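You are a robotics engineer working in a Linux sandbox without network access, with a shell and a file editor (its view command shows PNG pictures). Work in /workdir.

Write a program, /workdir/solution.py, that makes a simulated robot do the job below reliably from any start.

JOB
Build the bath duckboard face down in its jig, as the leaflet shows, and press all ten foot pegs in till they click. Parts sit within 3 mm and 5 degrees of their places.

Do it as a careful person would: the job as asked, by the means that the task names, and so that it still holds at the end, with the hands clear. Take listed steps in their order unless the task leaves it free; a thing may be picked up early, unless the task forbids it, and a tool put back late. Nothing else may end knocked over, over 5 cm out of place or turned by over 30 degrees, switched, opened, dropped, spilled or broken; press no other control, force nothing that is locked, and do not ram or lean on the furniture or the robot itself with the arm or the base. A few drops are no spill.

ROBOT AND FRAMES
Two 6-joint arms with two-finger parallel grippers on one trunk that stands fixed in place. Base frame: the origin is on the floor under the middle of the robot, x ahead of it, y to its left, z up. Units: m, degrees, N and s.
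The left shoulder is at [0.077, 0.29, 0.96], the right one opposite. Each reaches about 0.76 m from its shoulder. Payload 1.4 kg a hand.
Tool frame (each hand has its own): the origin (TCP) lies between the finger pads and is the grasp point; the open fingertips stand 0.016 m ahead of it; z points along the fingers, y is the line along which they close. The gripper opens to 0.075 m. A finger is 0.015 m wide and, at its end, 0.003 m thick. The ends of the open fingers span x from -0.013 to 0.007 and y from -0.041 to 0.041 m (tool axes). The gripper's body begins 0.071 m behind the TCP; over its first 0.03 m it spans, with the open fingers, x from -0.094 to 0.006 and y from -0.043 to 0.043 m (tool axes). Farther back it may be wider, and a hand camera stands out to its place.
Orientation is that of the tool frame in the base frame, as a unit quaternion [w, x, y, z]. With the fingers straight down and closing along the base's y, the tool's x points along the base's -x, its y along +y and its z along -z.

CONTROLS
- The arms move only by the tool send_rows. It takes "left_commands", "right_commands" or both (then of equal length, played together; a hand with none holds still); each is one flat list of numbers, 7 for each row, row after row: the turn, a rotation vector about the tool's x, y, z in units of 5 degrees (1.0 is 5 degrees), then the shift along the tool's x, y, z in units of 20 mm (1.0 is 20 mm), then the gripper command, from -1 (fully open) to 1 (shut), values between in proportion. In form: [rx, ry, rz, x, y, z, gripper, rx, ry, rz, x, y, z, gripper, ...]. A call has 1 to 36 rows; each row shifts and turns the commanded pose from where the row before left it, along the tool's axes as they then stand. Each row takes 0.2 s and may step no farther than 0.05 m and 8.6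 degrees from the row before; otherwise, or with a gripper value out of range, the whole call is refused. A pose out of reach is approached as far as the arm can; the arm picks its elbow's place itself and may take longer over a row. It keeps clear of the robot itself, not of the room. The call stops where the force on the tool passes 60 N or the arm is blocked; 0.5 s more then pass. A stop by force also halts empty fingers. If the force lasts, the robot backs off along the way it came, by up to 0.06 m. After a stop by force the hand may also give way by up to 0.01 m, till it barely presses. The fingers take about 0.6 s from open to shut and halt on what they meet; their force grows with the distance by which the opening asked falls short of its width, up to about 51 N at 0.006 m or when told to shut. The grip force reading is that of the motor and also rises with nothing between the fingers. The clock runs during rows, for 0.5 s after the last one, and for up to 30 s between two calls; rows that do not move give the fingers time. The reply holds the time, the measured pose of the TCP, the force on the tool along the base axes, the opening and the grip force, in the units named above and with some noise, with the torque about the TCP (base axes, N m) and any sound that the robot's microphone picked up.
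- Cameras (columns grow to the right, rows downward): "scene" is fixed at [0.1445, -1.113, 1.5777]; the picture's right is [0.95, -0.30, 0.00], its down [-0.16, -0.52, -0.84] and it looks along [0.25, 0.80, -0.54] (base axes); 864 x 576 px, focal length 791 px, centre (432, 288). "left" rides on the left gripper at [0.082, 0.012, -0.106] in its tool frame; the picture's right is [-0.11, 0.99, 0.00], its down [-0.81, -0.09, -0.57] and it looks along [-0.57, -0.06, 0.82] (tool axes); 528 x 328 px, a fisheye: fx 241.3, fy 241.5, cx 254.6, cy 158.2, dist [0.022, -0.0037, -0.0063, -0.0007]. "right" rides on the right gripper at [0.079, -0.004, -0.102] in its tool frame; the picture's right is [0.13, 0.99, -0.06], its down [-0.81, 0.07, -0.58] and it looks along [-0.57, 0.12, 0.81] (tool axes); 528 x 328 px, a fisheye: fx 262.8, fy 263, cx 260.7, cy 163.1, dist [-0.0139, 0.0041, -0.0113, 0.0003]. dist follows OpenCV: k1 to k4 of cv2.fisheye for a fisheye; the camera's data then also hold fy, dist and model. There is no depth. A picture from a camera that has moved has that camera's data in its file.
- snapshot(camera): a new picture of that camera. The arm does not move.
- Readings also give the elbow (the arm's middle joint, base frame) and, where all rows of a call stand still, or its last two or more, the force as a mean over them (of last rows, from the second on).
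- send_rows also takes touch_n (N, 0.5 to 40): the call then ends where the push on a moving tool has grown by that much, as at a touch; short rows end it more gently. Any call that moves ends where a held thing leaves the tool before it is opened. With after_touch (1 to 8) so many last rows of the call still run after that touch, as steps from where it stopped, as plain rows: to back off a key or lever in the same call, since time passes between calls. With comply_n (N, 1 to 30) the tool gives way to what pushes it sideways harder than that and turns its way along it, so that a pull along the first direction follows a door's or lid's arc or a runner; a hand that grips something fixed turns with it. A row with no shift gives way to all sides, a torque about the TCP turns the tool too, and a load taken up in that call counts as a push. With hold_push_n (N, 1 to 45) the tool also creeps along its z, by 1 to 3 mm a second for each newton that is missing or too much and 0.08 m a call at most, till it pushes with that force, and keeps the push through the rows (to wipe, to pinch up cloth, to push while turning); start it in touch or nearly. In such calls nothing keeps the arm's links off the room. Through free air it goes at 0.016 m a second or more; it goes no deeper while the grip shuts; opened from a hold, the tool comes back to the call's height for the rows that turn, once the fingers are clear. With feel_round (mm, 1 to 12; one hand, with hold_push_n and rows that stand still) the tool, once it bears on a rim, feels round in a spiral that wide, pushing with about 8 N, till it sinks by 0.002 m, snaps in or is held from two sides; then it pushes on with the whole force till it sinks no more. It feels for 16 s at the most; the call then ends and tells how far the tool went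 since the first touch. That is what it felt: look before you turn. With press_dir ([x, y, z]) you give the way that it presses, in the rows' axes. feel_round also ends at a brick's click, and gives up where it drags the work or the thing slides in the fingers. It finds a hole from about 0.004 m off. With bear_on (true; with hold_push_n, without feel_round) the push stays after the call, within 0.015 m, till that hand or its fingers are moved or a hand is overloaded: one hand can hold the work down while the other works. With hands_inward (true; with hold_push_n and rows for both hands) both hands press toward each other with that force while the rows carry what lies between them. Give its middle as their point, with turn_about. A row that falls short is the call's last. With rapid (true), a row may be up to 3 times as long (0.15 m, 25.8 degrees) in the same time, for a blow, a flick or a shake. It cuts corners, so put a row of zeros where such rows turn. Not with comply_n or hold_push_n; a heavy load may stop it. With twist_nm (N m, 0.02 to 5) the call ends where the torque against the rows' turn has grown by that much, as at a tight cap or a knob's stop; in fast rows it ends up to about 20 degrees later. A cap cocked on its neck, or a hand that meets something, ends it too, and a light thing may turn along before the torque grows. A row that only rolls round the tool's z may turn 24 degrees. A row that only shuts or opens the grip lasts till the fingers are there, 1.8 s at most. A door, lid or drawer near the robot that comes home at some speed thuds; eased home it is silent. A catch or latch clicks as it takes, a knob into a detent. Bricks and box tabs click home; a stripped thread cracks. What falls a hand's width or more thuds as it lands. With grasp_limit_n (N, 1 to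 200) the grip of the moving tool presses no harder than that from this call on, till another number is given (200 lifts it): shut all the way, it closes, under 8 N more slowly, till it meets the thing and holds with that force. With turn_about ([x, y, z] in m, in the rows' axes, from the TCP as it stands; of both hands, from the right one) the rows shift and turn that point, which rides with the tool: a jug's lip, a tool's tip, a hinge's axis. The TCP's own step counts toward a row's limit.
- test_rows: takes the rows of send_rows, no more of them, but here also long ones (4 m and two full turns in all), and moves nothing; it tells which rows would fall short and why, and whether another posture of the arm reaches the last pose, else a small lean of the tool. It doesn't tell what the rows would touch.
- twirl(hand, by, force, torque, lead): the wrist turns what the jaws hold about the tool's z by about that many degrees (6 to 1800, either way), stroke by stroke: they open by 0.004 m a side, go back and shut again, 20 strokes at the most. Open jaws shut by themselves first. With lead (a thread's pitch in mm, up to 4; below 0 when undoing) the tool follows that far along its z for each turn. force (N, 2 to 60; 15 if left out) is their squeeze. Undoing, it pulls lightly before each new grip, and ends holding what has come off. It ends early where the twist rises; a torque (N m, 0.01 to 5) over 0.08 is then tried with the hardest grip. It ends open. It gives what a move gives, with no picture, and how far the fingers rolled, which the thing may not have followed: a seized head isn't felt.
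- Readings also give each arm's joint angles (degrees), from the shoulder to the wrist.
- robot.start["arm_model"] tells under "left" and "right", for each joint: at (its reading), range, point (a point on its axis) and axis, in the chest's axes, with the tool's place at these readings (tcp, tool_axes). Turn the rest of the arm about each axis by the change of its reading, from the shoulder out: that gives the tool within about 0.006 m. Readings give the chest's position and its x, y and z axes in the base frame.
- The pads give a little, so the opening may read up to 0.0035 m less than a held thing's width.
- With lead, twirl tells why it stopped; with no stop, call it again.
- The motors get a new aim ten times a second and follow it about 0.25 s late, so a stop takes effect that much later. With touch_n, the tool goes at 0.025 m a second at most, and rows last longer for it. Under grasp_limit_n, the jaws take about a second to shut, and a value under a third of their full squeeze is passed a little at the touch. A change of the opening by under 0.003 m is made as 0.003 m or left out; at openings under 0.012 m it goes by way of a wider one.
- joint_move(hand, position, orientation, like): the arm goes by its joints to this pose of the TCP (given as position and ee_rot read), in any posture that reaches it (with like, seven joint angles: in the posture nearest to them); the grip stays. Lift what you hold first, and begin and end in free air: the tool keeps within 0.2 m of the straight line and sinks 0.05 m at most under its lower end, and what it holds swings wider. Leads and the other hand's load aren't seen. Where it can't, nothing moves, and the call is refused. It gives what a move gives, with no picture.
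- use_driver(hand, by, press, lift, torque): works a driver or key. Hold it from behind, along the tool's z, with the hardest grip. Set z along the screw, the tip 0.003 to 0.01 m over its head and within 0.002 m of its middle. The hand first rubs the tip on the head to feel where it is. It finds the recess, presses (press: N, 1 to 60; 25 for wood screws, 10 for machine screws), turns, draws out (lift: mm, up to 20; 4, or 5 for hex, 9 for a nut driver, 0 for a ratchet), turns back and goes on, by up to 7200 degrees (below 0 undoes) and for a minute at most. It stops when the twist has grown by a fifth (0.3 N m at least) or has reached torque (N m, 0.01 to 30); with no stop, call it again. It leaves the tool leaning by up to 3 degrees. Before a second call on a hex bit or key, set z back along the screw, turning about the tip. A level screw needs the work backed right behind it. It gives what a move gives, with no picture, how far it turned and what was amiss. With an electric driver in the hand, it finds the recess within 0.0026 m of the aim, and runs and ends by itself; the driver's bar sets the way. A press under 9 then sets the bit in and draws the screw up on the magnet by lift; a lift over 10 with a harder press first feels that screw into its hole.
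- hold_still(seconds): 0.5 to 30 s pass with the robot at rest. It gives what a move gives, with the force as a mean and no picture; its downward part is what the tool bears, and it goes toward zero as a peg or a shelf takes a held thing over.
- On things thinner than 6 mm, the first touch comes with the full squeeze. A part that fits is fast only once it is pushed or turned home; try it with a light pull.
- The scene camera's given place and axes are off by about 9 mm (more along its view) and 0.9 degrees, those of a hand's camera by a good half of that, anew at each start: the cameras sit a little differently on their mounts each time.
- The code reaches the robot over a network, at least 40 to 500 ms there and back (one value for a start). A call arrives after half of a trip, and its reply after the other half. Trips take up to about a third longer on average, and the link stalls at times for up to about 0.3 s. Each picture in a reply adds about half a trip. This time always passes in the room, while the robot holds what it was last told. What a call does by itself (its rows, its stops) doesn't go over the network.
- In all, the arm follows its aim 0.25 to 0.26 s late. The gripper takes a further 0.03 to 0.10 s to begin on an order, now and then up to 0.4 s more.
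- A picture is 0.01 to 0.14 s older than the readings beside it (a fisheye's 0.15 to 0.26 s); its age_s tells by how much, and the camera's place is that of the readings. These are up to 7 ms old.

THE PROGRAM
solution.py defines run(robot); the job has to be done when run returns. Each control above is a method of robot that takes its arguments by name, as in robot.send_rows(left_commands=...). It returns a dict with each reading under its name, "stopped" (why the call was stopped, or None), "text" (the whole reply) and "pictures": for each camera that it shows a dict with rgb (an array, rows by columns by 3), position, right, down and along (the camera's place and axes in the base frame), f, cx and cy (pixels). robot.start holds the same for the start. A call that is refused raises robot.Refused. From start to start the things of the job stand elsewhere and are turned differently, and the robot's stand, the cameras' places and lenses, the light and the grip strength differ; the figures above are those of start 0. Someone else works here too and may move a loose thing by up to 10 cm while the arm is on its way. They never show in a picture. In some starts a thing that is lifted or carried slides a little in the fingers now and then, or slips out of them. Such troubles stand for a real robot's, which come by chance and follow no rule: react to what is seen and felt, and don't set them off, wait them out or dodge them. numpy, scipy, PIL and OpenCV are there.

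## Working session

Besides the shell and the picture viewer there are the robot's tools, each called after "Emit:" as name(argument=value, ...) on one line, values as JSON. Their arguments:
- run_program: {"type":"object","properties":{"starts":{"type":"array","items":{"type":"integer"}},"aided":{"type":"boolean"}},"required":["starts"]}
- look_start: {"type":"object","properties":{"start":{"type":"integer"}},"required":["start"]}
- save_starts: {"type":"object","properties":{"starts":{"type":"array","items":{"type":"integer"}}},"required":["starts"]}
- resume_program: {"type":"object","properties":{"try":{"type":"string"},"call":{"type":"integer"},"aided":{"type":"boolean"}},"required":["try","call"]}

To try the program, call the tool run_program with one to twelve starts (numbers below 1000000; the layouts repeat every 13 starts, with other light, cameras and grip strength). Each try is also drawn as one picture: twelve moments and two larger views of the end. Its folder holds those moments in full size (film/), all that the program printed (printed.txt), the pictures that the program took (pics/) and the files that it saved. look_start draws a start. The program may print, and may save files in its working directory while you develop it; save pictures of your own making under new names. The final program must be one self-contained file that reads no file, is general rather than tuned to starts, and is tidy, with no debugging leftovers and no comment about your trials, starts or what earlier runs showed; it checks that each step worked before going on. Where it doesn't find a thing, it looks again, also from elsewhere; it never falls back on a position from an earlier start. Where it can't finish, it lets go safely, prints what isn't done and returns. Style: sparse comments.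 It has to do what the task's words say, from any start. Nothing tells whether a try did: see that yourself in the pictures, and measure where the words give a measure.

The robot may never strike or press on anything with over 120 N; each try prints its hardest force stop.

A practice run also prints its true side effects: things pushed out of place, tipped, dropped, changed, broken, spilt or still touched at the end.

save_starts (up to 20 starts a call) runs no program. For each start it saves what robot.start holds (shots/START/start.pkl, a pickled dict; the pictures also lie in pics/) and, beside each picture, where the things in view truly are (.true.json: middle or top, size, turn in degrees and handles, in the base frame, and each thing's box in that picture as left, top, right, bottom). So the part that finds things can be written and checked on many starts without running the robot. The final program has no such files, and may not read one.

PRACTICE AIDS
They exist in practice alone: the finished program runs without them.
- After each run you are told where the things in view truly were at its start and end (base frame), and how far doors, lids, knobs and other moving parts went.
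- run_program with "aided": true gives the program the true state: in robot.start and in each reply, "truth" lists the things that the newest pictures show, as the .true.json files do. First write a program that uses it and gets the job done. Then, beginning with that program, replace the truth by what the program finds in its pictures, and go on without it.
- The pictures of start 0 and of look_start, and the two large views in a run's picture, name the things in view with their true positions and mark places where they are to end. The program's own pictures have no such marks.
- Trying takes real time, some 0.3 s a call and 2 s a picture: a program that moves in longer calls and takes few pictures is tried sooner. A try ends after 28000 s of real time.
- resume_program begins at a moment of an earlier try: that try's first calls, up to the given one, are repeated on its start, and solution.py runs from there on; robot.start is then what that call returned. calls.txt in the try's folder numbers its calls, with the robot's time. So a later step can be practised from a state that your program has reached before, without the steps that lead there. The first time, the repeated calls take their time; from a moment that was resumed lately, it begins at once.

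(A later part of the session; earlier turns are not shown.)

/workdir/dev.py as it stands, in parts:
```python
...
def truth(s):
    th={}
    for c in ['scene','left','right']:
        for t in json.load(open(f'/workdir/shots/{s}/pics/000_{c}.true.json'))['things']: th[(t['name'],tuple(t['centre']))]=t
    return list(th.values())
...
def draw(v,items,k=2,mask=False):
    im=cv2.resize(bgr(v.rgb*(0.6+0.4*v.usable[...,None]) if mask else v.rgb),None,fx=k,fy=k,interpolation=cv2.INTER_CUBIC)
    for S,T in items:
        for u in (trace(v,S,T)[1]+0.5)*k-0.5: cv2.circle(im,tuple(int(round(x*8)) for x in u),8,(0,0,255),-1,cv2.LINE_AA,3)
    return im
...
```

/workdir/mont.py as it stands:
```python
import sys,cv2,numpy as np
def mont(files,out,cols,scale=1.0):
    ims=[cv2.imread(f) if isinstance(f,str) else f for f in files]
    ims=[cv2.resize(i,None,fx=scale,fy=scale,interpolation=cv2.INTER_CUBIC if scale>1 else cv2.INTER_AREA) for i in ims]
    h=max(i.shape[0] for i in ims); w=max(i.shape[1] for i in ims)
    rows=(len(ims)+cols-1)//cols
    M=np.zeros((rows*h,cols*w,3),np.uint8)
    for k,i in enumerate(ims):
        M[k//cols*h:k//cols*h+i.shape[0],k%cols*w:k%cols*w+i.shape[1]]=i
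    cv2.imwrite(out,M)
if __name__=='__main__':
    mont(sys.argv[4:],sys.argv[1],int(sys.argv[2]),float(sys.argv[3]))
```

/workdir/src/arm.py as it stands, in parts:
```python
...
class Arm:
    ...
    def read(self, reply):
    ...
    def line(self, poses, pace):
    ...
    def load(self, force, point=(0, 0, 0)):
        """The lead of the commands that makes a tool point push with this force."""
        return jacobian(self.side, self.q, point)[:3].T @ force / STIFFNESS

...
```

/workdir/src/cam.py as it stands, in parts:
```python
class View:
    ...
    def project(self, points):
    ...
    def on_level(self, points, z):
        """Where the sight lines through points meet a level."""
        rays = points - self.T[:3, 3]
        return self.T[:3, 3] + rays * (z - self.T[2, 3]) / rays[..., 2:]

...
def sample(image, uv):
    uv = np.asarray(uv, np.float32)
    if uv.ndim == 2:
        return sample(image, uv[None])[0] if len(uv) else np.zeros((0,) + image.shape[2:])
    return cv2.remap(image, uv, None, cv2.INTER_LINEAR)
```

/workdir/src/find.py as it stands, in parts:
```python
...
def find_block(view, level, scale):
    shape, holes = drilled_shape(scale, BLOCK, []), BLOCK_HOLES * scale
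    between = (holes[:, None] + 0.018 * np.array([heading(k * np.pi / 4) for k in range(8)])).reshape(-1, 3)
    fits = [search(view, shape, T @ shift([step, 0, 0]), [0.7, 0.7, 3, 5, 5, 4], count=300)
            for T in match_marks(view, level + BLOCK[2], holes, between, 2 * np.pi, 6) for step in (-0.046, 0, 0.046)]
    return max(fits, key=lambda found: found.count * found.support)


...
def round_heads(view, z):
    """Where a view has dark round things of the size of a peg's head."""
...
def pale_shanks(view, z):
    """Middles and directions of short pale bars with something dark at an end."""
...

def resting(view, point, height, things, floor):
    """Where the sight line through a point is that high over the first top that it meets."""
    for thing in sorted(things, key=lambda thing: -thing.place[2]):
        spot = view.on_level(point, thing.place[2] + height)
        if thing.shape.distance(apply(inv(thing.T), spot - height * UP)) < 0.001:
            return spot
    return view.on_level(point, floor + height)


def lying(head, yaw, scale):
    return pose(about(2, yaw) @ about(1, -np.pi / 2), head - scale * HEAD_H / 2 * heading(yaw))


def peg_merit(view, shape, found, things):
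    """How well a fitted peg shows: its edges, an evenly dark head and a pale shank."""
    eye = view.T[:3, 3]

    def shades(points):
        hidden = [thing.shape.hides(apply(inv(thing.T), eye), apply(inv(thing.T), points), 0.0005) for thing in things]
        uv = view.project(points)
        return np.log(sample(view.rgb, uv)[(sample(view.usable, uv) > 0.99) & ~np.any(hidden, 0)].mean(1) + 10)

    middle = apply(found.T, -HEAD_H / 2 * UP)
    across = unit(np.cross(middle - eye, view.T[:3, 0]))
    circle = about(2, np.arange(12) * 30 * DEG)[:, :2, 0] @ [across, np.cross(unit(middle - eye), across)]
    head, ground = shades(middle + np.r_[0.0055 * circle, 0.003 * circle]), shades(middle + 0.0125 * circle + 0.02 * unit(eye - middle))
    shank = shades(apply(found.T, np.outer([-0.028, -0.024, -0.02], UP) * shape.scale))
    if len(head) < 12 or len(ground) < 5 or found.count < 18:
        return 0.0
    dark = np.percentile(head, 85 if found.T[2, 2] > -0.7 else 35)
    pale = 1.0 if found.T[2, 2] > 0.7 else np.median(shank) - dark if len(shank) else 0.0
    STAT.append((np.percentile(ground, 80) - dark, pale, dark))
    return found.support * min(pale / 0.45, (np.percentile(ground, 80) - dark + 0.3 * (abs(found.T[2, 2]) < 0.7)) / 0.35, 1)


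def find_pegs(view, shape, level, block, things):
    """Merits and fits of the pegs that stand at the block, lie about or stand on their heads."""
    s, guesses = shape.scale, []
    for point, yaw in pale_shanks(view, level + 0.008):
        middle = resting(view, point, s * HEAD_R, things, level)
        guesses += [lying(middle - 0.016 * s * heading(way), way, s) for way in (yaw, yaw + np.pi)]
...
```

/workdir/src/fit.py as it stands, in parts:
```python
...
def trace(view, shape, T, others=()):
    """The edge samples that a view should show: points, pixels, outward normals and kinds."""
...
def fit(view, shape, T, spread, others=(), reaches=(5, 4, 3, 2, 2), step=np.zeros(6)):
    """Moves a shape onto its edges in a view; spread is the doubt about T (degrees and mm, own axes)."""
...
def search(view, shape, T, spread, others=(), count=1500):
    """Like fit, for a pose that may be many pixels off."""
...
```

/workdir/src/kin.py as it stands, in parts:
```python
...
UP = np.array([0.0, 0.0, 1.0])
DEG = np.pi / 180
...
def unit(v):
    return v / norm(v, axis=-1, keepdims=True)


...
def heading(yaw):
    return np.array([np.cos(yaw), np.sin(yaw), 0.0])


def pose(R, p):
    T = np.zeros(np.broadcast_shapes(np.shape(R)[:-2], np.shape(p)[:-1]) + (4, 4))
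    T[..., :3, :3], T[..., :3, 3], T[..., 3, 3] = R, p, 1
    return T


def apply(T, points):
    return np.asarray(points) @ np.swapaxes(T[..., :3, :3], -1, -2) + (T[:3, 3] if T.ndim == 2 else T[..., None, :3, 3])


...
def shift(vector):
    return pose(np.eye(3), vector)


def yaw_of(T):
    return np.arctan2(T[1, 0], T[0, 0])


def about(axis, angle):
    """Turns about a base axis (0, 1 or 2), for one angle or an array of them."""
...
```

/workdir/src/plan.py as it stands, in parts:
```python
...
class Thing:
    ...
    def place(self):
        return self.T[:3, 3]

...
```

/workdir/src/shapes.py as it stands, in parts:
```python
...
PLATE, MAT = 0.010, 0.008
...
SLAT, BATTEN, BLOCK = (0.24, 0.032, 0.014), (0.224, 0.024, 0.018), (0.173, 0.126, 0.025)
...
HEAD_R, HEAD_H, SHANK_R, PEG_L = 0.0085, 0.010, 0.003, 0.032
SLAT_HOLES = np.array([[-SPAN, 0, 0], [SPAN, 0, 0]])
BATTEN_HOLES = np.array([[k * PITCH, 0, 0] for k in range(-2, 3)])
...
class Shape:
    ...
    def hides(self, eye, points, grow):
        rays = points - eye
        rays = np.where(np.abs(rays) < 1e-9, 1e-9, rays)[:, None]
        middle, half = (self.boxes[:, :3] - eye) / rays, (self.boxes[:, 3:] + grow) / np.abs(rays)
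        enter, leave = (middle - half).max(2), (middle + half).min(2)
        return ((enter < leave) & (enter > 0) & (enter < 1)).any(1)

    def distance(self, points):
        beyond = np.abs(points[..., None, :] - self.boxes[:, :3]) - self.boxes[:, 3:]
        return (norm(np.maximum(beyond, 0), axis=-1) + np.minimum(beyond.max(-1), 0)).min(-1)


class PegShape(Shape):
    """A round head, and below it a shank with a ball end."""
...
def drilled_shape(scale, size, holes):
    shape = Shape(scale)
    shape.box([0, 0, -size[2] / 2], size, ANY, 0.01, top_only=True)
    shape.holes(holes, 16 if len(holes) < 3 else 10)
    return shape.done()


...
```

View /workdir/v/a.png

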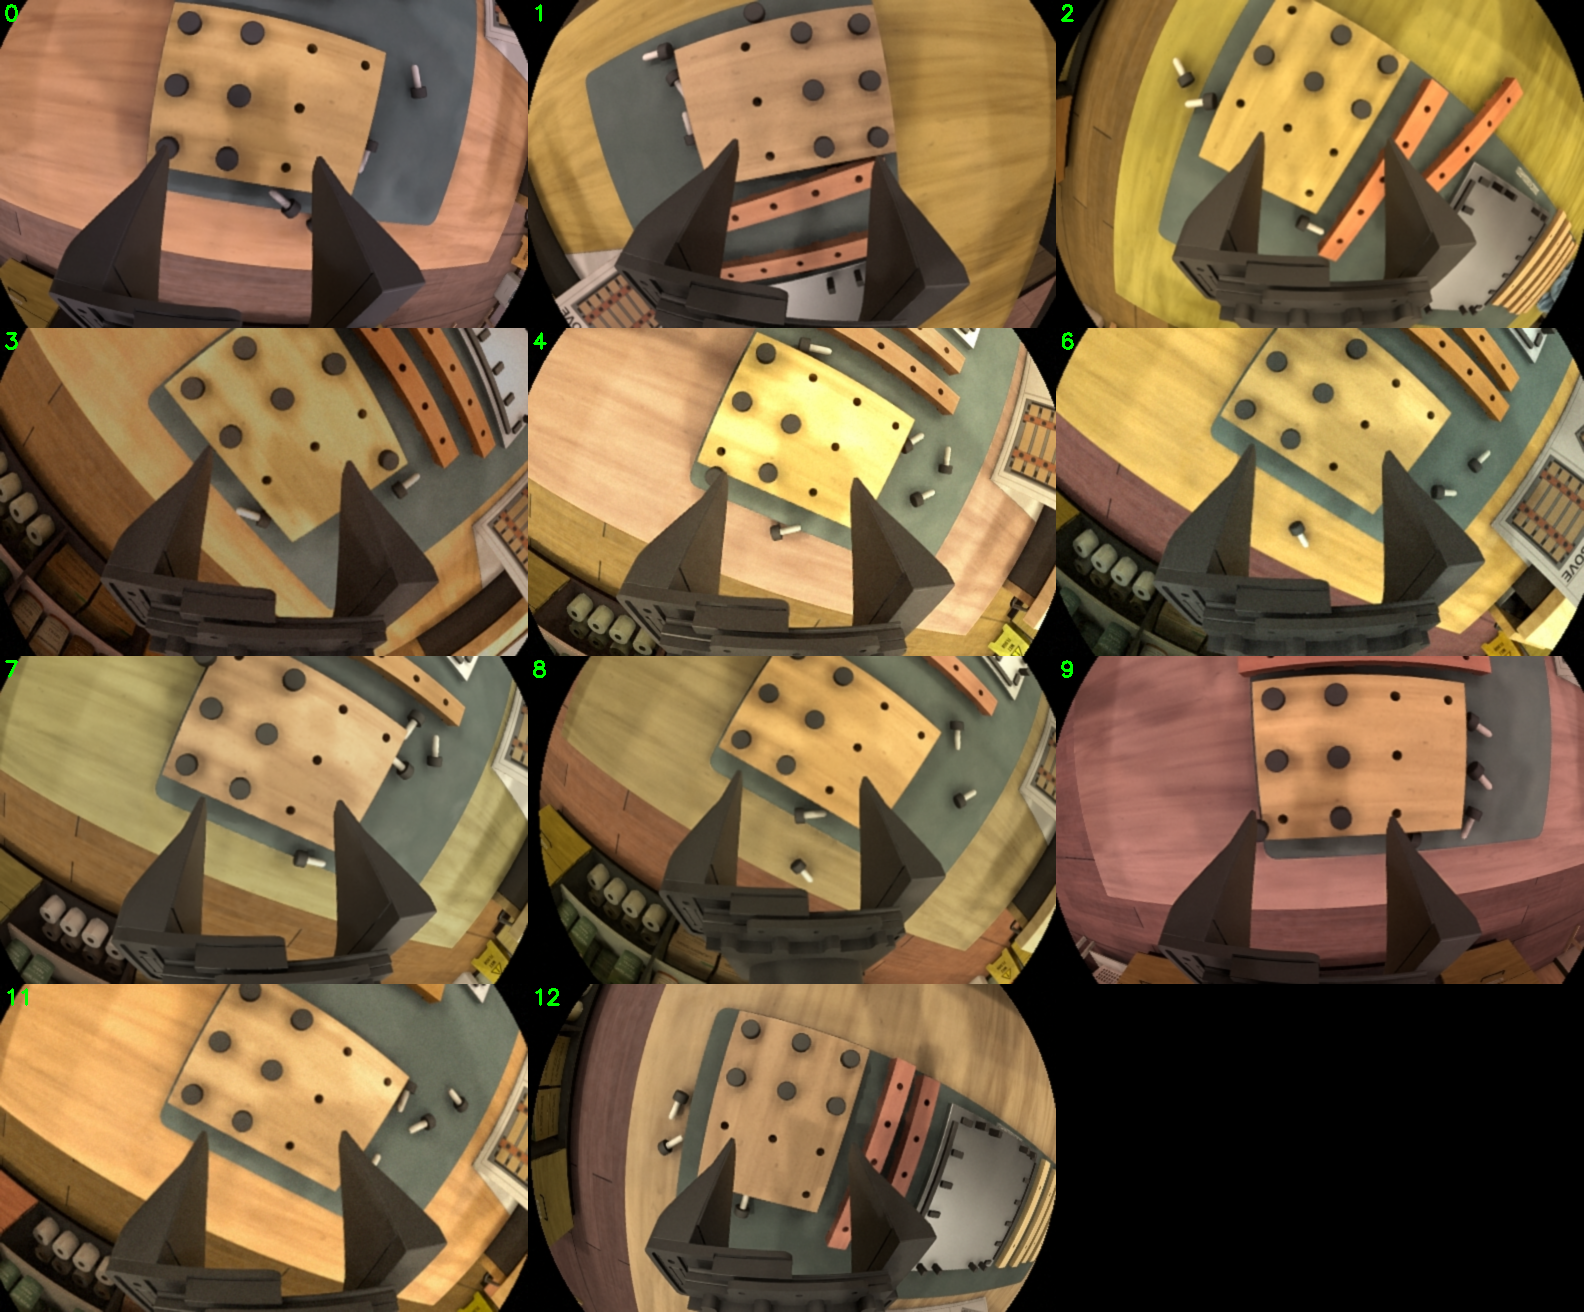

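```bash
cd /workdir && python - <<'E'
s=open('src/find.py').read()
i=s.index('def resting(')
s=s[:i]+'''def resting(view, point, height, things, floor):
    """Where the sight line through a point is that high over the floor, or over a top that it meets."""
    spots = [(view.on_level(point, thing.place[2] + height), thing) for thing in things if thing.kind != "peg"]
    return [view.on_level(point, floor + height)] + [
        spot for spot, thing in spots if thing.shape.distance(apply(inv(thing.T), spot - height * UP)) < 0.003]


def lying(head, yaw, scale):
    """Pose of a peg on its side, with its head at a point and its tip toward a heading."""
    return pose(about(2, yaw) @ about(1, -np.pi / 2), head - scale * HEAD_H / 2 * heading(yaw))


def stance(T):
    """1 for an upright peg, 0 for a lying one and -1 for one on its head."""
    return int(T[2, 2] / 0.8)


def peg_merit(view, shape, found, things):
    """How well a fitted peg shows: its edges, an evenly dark head and a pale shank."""
    eye = view.T[:3, 3]

    def shades(points):
        hidden = [thing.shape.hides(apply(inv(thing.T), eye), apply(inv(thing.T), points), 0.0005) for thing in things]
        uv = view.project(points)
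        return np.log(sample(view.rgb, uv)[(sample(view.usable, uv) > 0.99) & ~np.any(hidden, 0)].mean(1) + 10)

    if found.count < 18:
        return 0.0
    middle, way = apply(found.T, HEAD), stance(found.T)
    across = unit(np.cross(middle - eye, view.T[:3, 0]))
    circle = about(2, np.arange(12) * 30 * DEG)[:, :2, 0] @ [across, np.cross(unit(middle - eye), across)]
    head = shades(middle + np.r_[0.0055 * circle, 0.003 * circle])
    ground = shades(middle + 0.0125 * circle + 0.02 * unit(eye - middle))
    shank = shades(apply(found.T, np.outer([-0.028, -0.024, -0.02], UP) * shape.scale))
    if len(head) < 12 or len(ground) < 5:
        return 0.0
    dark = np.percentile(head, 85 if way >= 0 else 35)
    pale = 1.0 if way > 0 else np.median(shank) - dark if len(shank) else 0.0
    contrast = np.percentile(ground, 80) - dark + 0.3 * (way == 0)
    return found.support * min(pale / 0.45, contrast / 0.35, 1) - 0.1 * (way < 0)


def find_pegs(view, shape, level, block, things):
    """Fits of the pegs that stand at the block, lie about or stand on their heads."""
    s, guesses = shape.scale, []
    for point, yaw in pale_shanks(view, level + 0.008):
        for middle, way in itertools.product(resting(view, point, s * HEAD_R, things, level - MAT / 3), (yaw, yaw + np.pi)):
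            guesses.append((lying(middle - 0.016 * s * heading(way), way, s), [8, 6, 0.1, 3, 3, 3]))
    for top in round_heads(view, level + 0.004 + s * (PEG_L - HEAD_H / 2)) - s * HEAD:
        if block.shape.distance(apply(inv(block.T), top) * [1, 1, 0]) < 0.008:
            guesses.append((shift(top), [2, 2, 0.1, 3, 3, 1]))
    for point in round_heads(view, level + 0.01):
        for middle in resting(view, point, s * HEAD_H / 2, things, level - MAT / 3):
            guesses.append((pose(about(0, np.pi), middle + s * HEAD), [2, 2, 0.1, 3, 3, 3]))
    rated, kept = [], []
    for T, spread in guesses:
        near = [thing for thing in things if thing.kind != "peg" and thing.shape.distance(apply(inv(thing.T), T[:3, 3])) < 0.08]
        found = fit(view, shape, T, spread, near, (4, 3, 2))
        if peg_merit(view, shape, found, near) > 0.4:
            found = search(view, shape, T, spread, near, 200)
            rated.append((peg_merit(view, shape, found, near), found))
    for merit, found in sorted(rated, key=lambda entry: -entry[0] ** 2 * entry[1].count):
        if merit > 0.72 and not any(same_peg(view, found.T, other.T) for other in kept):
            kept.append(found._replace(support=merit))
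    return kept


def same_peg(view, first, second):
    """Whether two poses of a peg cover each other in a view."""
    a, b = (view.on_level(apply(T, [HEAD] if stance(T) else [HEAD, 4 * HEAD]), first[2, 3]) for T in (first, second))
    return norm(a[0] - b[0]) < 0.012 or norm(a[:, None] - b, axis=2).min() < 0.005
'''
open('src/find.py','w').write(s)
s=open('src/shapes.py').read()
s=s.replace('SLAT_HOLES =','HEAD = -HEAD_H / 2 * UP\nSLAT_HOLES =')
open('src/shapes.py','w').write(s)
E
cat > t12.py <<'E'
from dev import *
import dev,time
cal=pickle.load(open('cal.pkl','rb'));ims=[];O={}
for s,(B,views) in cal.items():
    for v,*_ in views: v.faintest= 1 + 2 * np.percentile(np.abs(v.rgb[:, 1:] - v.rgb[:, :-1]).mean(2), 50)
    sc=B.scale; b=find_block(views[11][0],B.level,B.scale); S=PegShape(sc); BS=drilled_shape(B.scale,BLOCK,[]); line=[]; pegs=[]
    for k in (11,12,13,14):
        v=views[k][0]; f=search(v,BS,b.T,[.7,.7,3,5,5,5]); t0=time.time(); blk=Thing('block',BS,pose(about(2,yaw_of(f.T)),v.on_level(f.T[:3,3],B.level+.025*sc)))
        P=find_pegs(v,S,B.level,blk,[blk])
        line.append(f'| {len(P)}')
        im=np.pad(draw(v,[],1.5),((50,50),(50,50),(0,0)))
        for p in P:
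            m=[q for q in pegs if same_peg(v,q.T,p.T)]
            if not m: pegs.append(p)
            elif p.count*p.support>m[0].count*m[0].support: pegs=[p if q is m[0] else q for q in pegs]
            if p.support<.9 or p.T[2,2]<-.7:
                c=np.int32(v.project(apply(p.T,2*HEAD))*1.5)+50; a=im[c[1]-45:c[1]+45,c[0]-45:c[0]+45].copy()
                for u in np.int32(trace(v,S,p.T,[blk])[1][::2]*1.5+.75)+50-c+45: a[u[1]%90,u[0]%90]=(0,0,255)
                cv2.putText(a,f'{p.support*100:.0f}'+'ULD'[1-stance(p.T)]+f' {s}/{k} {p.count}',(1,10),0,.35,(255,255,0),1); ims.append((p.support,a))
    O[s]=(blk.T,[p.T for p in pegs],B.level)
    print(s,*line,round(time.time()-t0,1),len(pegs),''.join('ULD'[1-stance(p.T)] for p in pegs), ' '.join(f'{(apply(p.T,HEAD)[2]-B.level)*1000:.0f}/{np.arcsin(p.T[2,2])/DEG:.0f}' for p in pegs if not stance(p.T)))
mont([a for _,a in sorted(ims,key=lambda e:-e[0])],'v/a.png',14,1.25)
pickle.dump(O,open('pegs.pkl','wb'))
E
python t12.py
```

```text
0 | 9 | 7 | 5 | 5 0.8 10 LLLLUUUUUU 4/-5 5/-0 7/0 7/1
1 | 8 | 9 | 3 | 5 0.9 10 LLUUUUULUU 6/-2 5/-2 8/0
2 | 8 | 8 | 6 | 7 1.1 10 LLUUUUUULL 6/-3 6/-3 4/-3 6/-4
3 | 10 | 8 | 9 | 8 1.2 10 LLLUUUUUUU 6/-3 6/0 8/-3
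4 | 8 | 8 | 8 | 3 0.7 8 LLLLUUUL 5/-3 5/-0 7/-0 4/-1 31/0
6 | 9 | 8 | 4 | 6 0.9 10 LLLUUUUUUL 5/-2 4/-2 4/-4 5/-0
7 | 8 | 8 | 7 | 3 0.7 10 LLUUUUUULL 6/1 5/-3 5/-1 7/3
8 | 9 | 9 | 6 | 4 0.8 14 LLLUUUUUULLLLU 5/-2 4/-2 6/1 4/-4 4/-4 7/-0 5/0
9 | 10 | 8 | 3 | 4 0.8 10 LLLUUUUULU 5/-2 6/-2 6/-2 8/-1
11 | 9 | 7 | 2 | 3 0.8 9 LLLUUUUUU 4/3 8/-0 5/-2
12 | 8 | 8 | 5 | 7 1.1 10 LLUUUUUULL 3/1 6/0 3/-3 4/1
```

View /workdir/v/a.png

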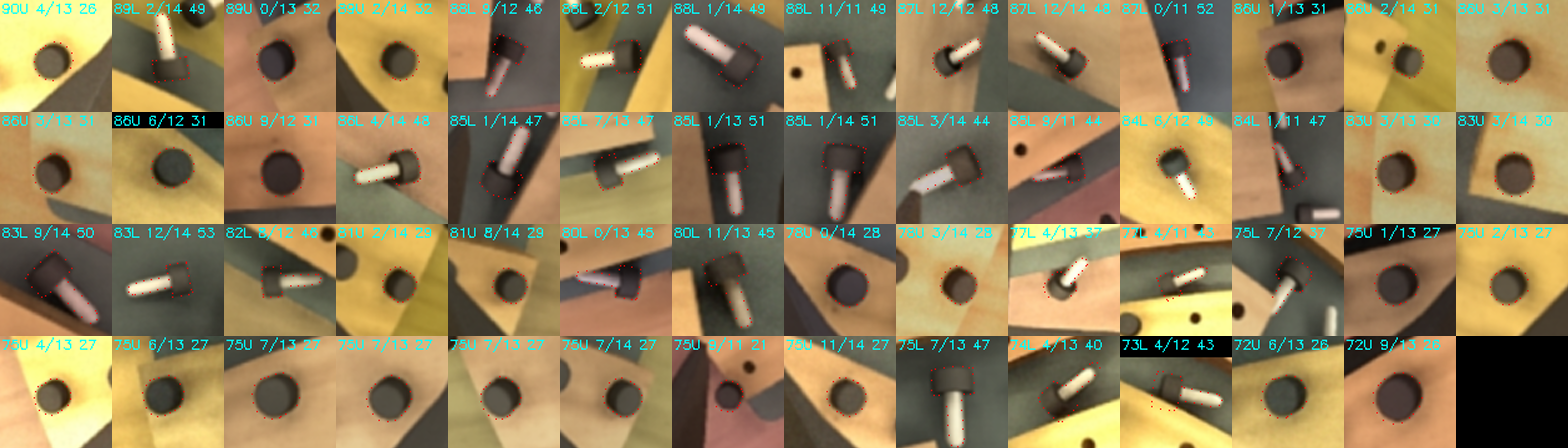

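```bash
cd /workdir
python - <<'E'
from dev import *
for s in (0,9):
    for t in truth(s):
        if 'slat' not in t['name'] and 'batten' not in t['name']: print({k:v for k,v in t.items() if k!='box'})
E
```

```text
{'name': 'duckboard jig', 'centre': [0.567, 0.061, 0.767], 'size': [0.262, 0.233, 0.03], 'yaw': -85.0, 'tilt': 0, 'foot_top_z': [0.752, 0.782]}
{'name': 'foot peg', 'centre': [0.464, -0.247, 0.772], 'size': [0.017, 0.017, 0.031], 'yaw': -90.0, 'tilt': 0, 'foot_top_z': [0.756, 0.787]}
{'name': 'foot peg', 'centre': [0.466, -0.292, 0.772], 'size': [0.017, 0.017, 0.031], 'yaw': 45.0, 'tilt': 0, 'foot_top_z': [0.756, 0.787]}
{'name': 'foot peg', 'centre': [0.467, -0.338, 0.772], 'size': [0.017, 0.017, 0.031], 'yaw': -88.0, 'tilt': 0, 'foot_top_z': [0.756, 0.787]}
{'name': 'foot peg', 'centre': [0.509, -0.245, 0.772], 'size': [0.017, 0.017, 0.031], 'yaw': 10.0, 'tilt': 0, 'foot_top_z': [0.756, 0.787]}
{'name': 'foot peg', 'centre': [0.51, -0.291, 0.772], 'size': [0.017, 0.017, 0.031], 'yaw': -132.0, 'tilt': 0, 'foot_top_z': [0.756, 0.787]}
{'name': 'foot peg', 'centre': [0.512, -0.336, 0.772], 'size': [0.017, 0.017, 0.031], 'yaw': 178.0, 'tilt': 0, 'foot_top_z': [0.756, 0.787]}
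{'name': 'foot peg', 'centre': [0.664, -0.231, 0.76], 'size': [0.017, 0.017, 0.031], 'yaw': 121.0, 'tilt': 90, 'foot_top_z': [0.752, 0.769]}
{'name': 'foot peg', 'centre': [0.629, -0.313, 0.76], 'size': [0.017, 0.017, 0.031], 'yaw': -98.0, 'tilt': 90, 'foot_top_z': [0.752, 0.769]}
{'name': 'duckboard jig', 'centre': [0.559, 0.102, 0.754], 'size': [0.266, 0.237, 0.031], 'yaw': -163.0, 'tilt': 0, 'foot_top_z': [0.739, 0.769]}
{'name': 'foot peg', 'centre': [0.516, -0.199, 0.758], 'size': [0.017, 0.017, 0.032], 'yaw': 69.0, 'tilt': 0, 'foot_top_z': [0.743, 0.774]}
{'name': 'foot peg', 'centre': [0.522, -0.245, 0.758], 'size': [0.017, 0.017, 0.032], 'yaw': -104.0, 'tilt': 0, 'foot_top_z': [0.743, 0.774]}
{'name': 'foot peg', 'centre': [0.511, -0.301, 0.758], 'size': [0.017, 0.017, 0.032], 'yaw': -12.0, 'tilt': 0, 'foot_top_z': [0.743, 0.774]}
{'name': 'foot peg', 'centre': [0.56, -0.193, 0.758], 'size': [0.017, 0.017, 0.032], 'yaw': 80.0, 'tilt': 0, 'foot_top_z': [0.743, 0.774]}
{'name': 'foot peg', 'centre': [0.567, -0.238, 0.758], 'size': [0.017, 0.017, 0.032], 'yaw': -58.0, 'tilt': 0, 'foot_top_z': [0.743, 0.774]}
{'name': 'foot peg', 'centre': [0.574, -0.284, 0.758], 'size': [0.017, 0.017, 0.032], 'yaw': -96.0, 'tilt': 0, 'foot_top_z': [0.743, 0.774]}
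{'name': 'foot peg', 'centre': [0.706, -0.238, 0.747], 'size': [0.017, 0.017, 0.032], 'yaw': -31.0, 'tilt': 90, 'foot_top_z': [0.739, 0.755]}
{'name': 'foot peg', 'centre': [0.635, -0.302, 0.747], 'size': [0.017, 0.017, 0.032], 'yaw': 169.0, 'tilt': 90, 'foot_top_z': [0.739, 0.755]}
```

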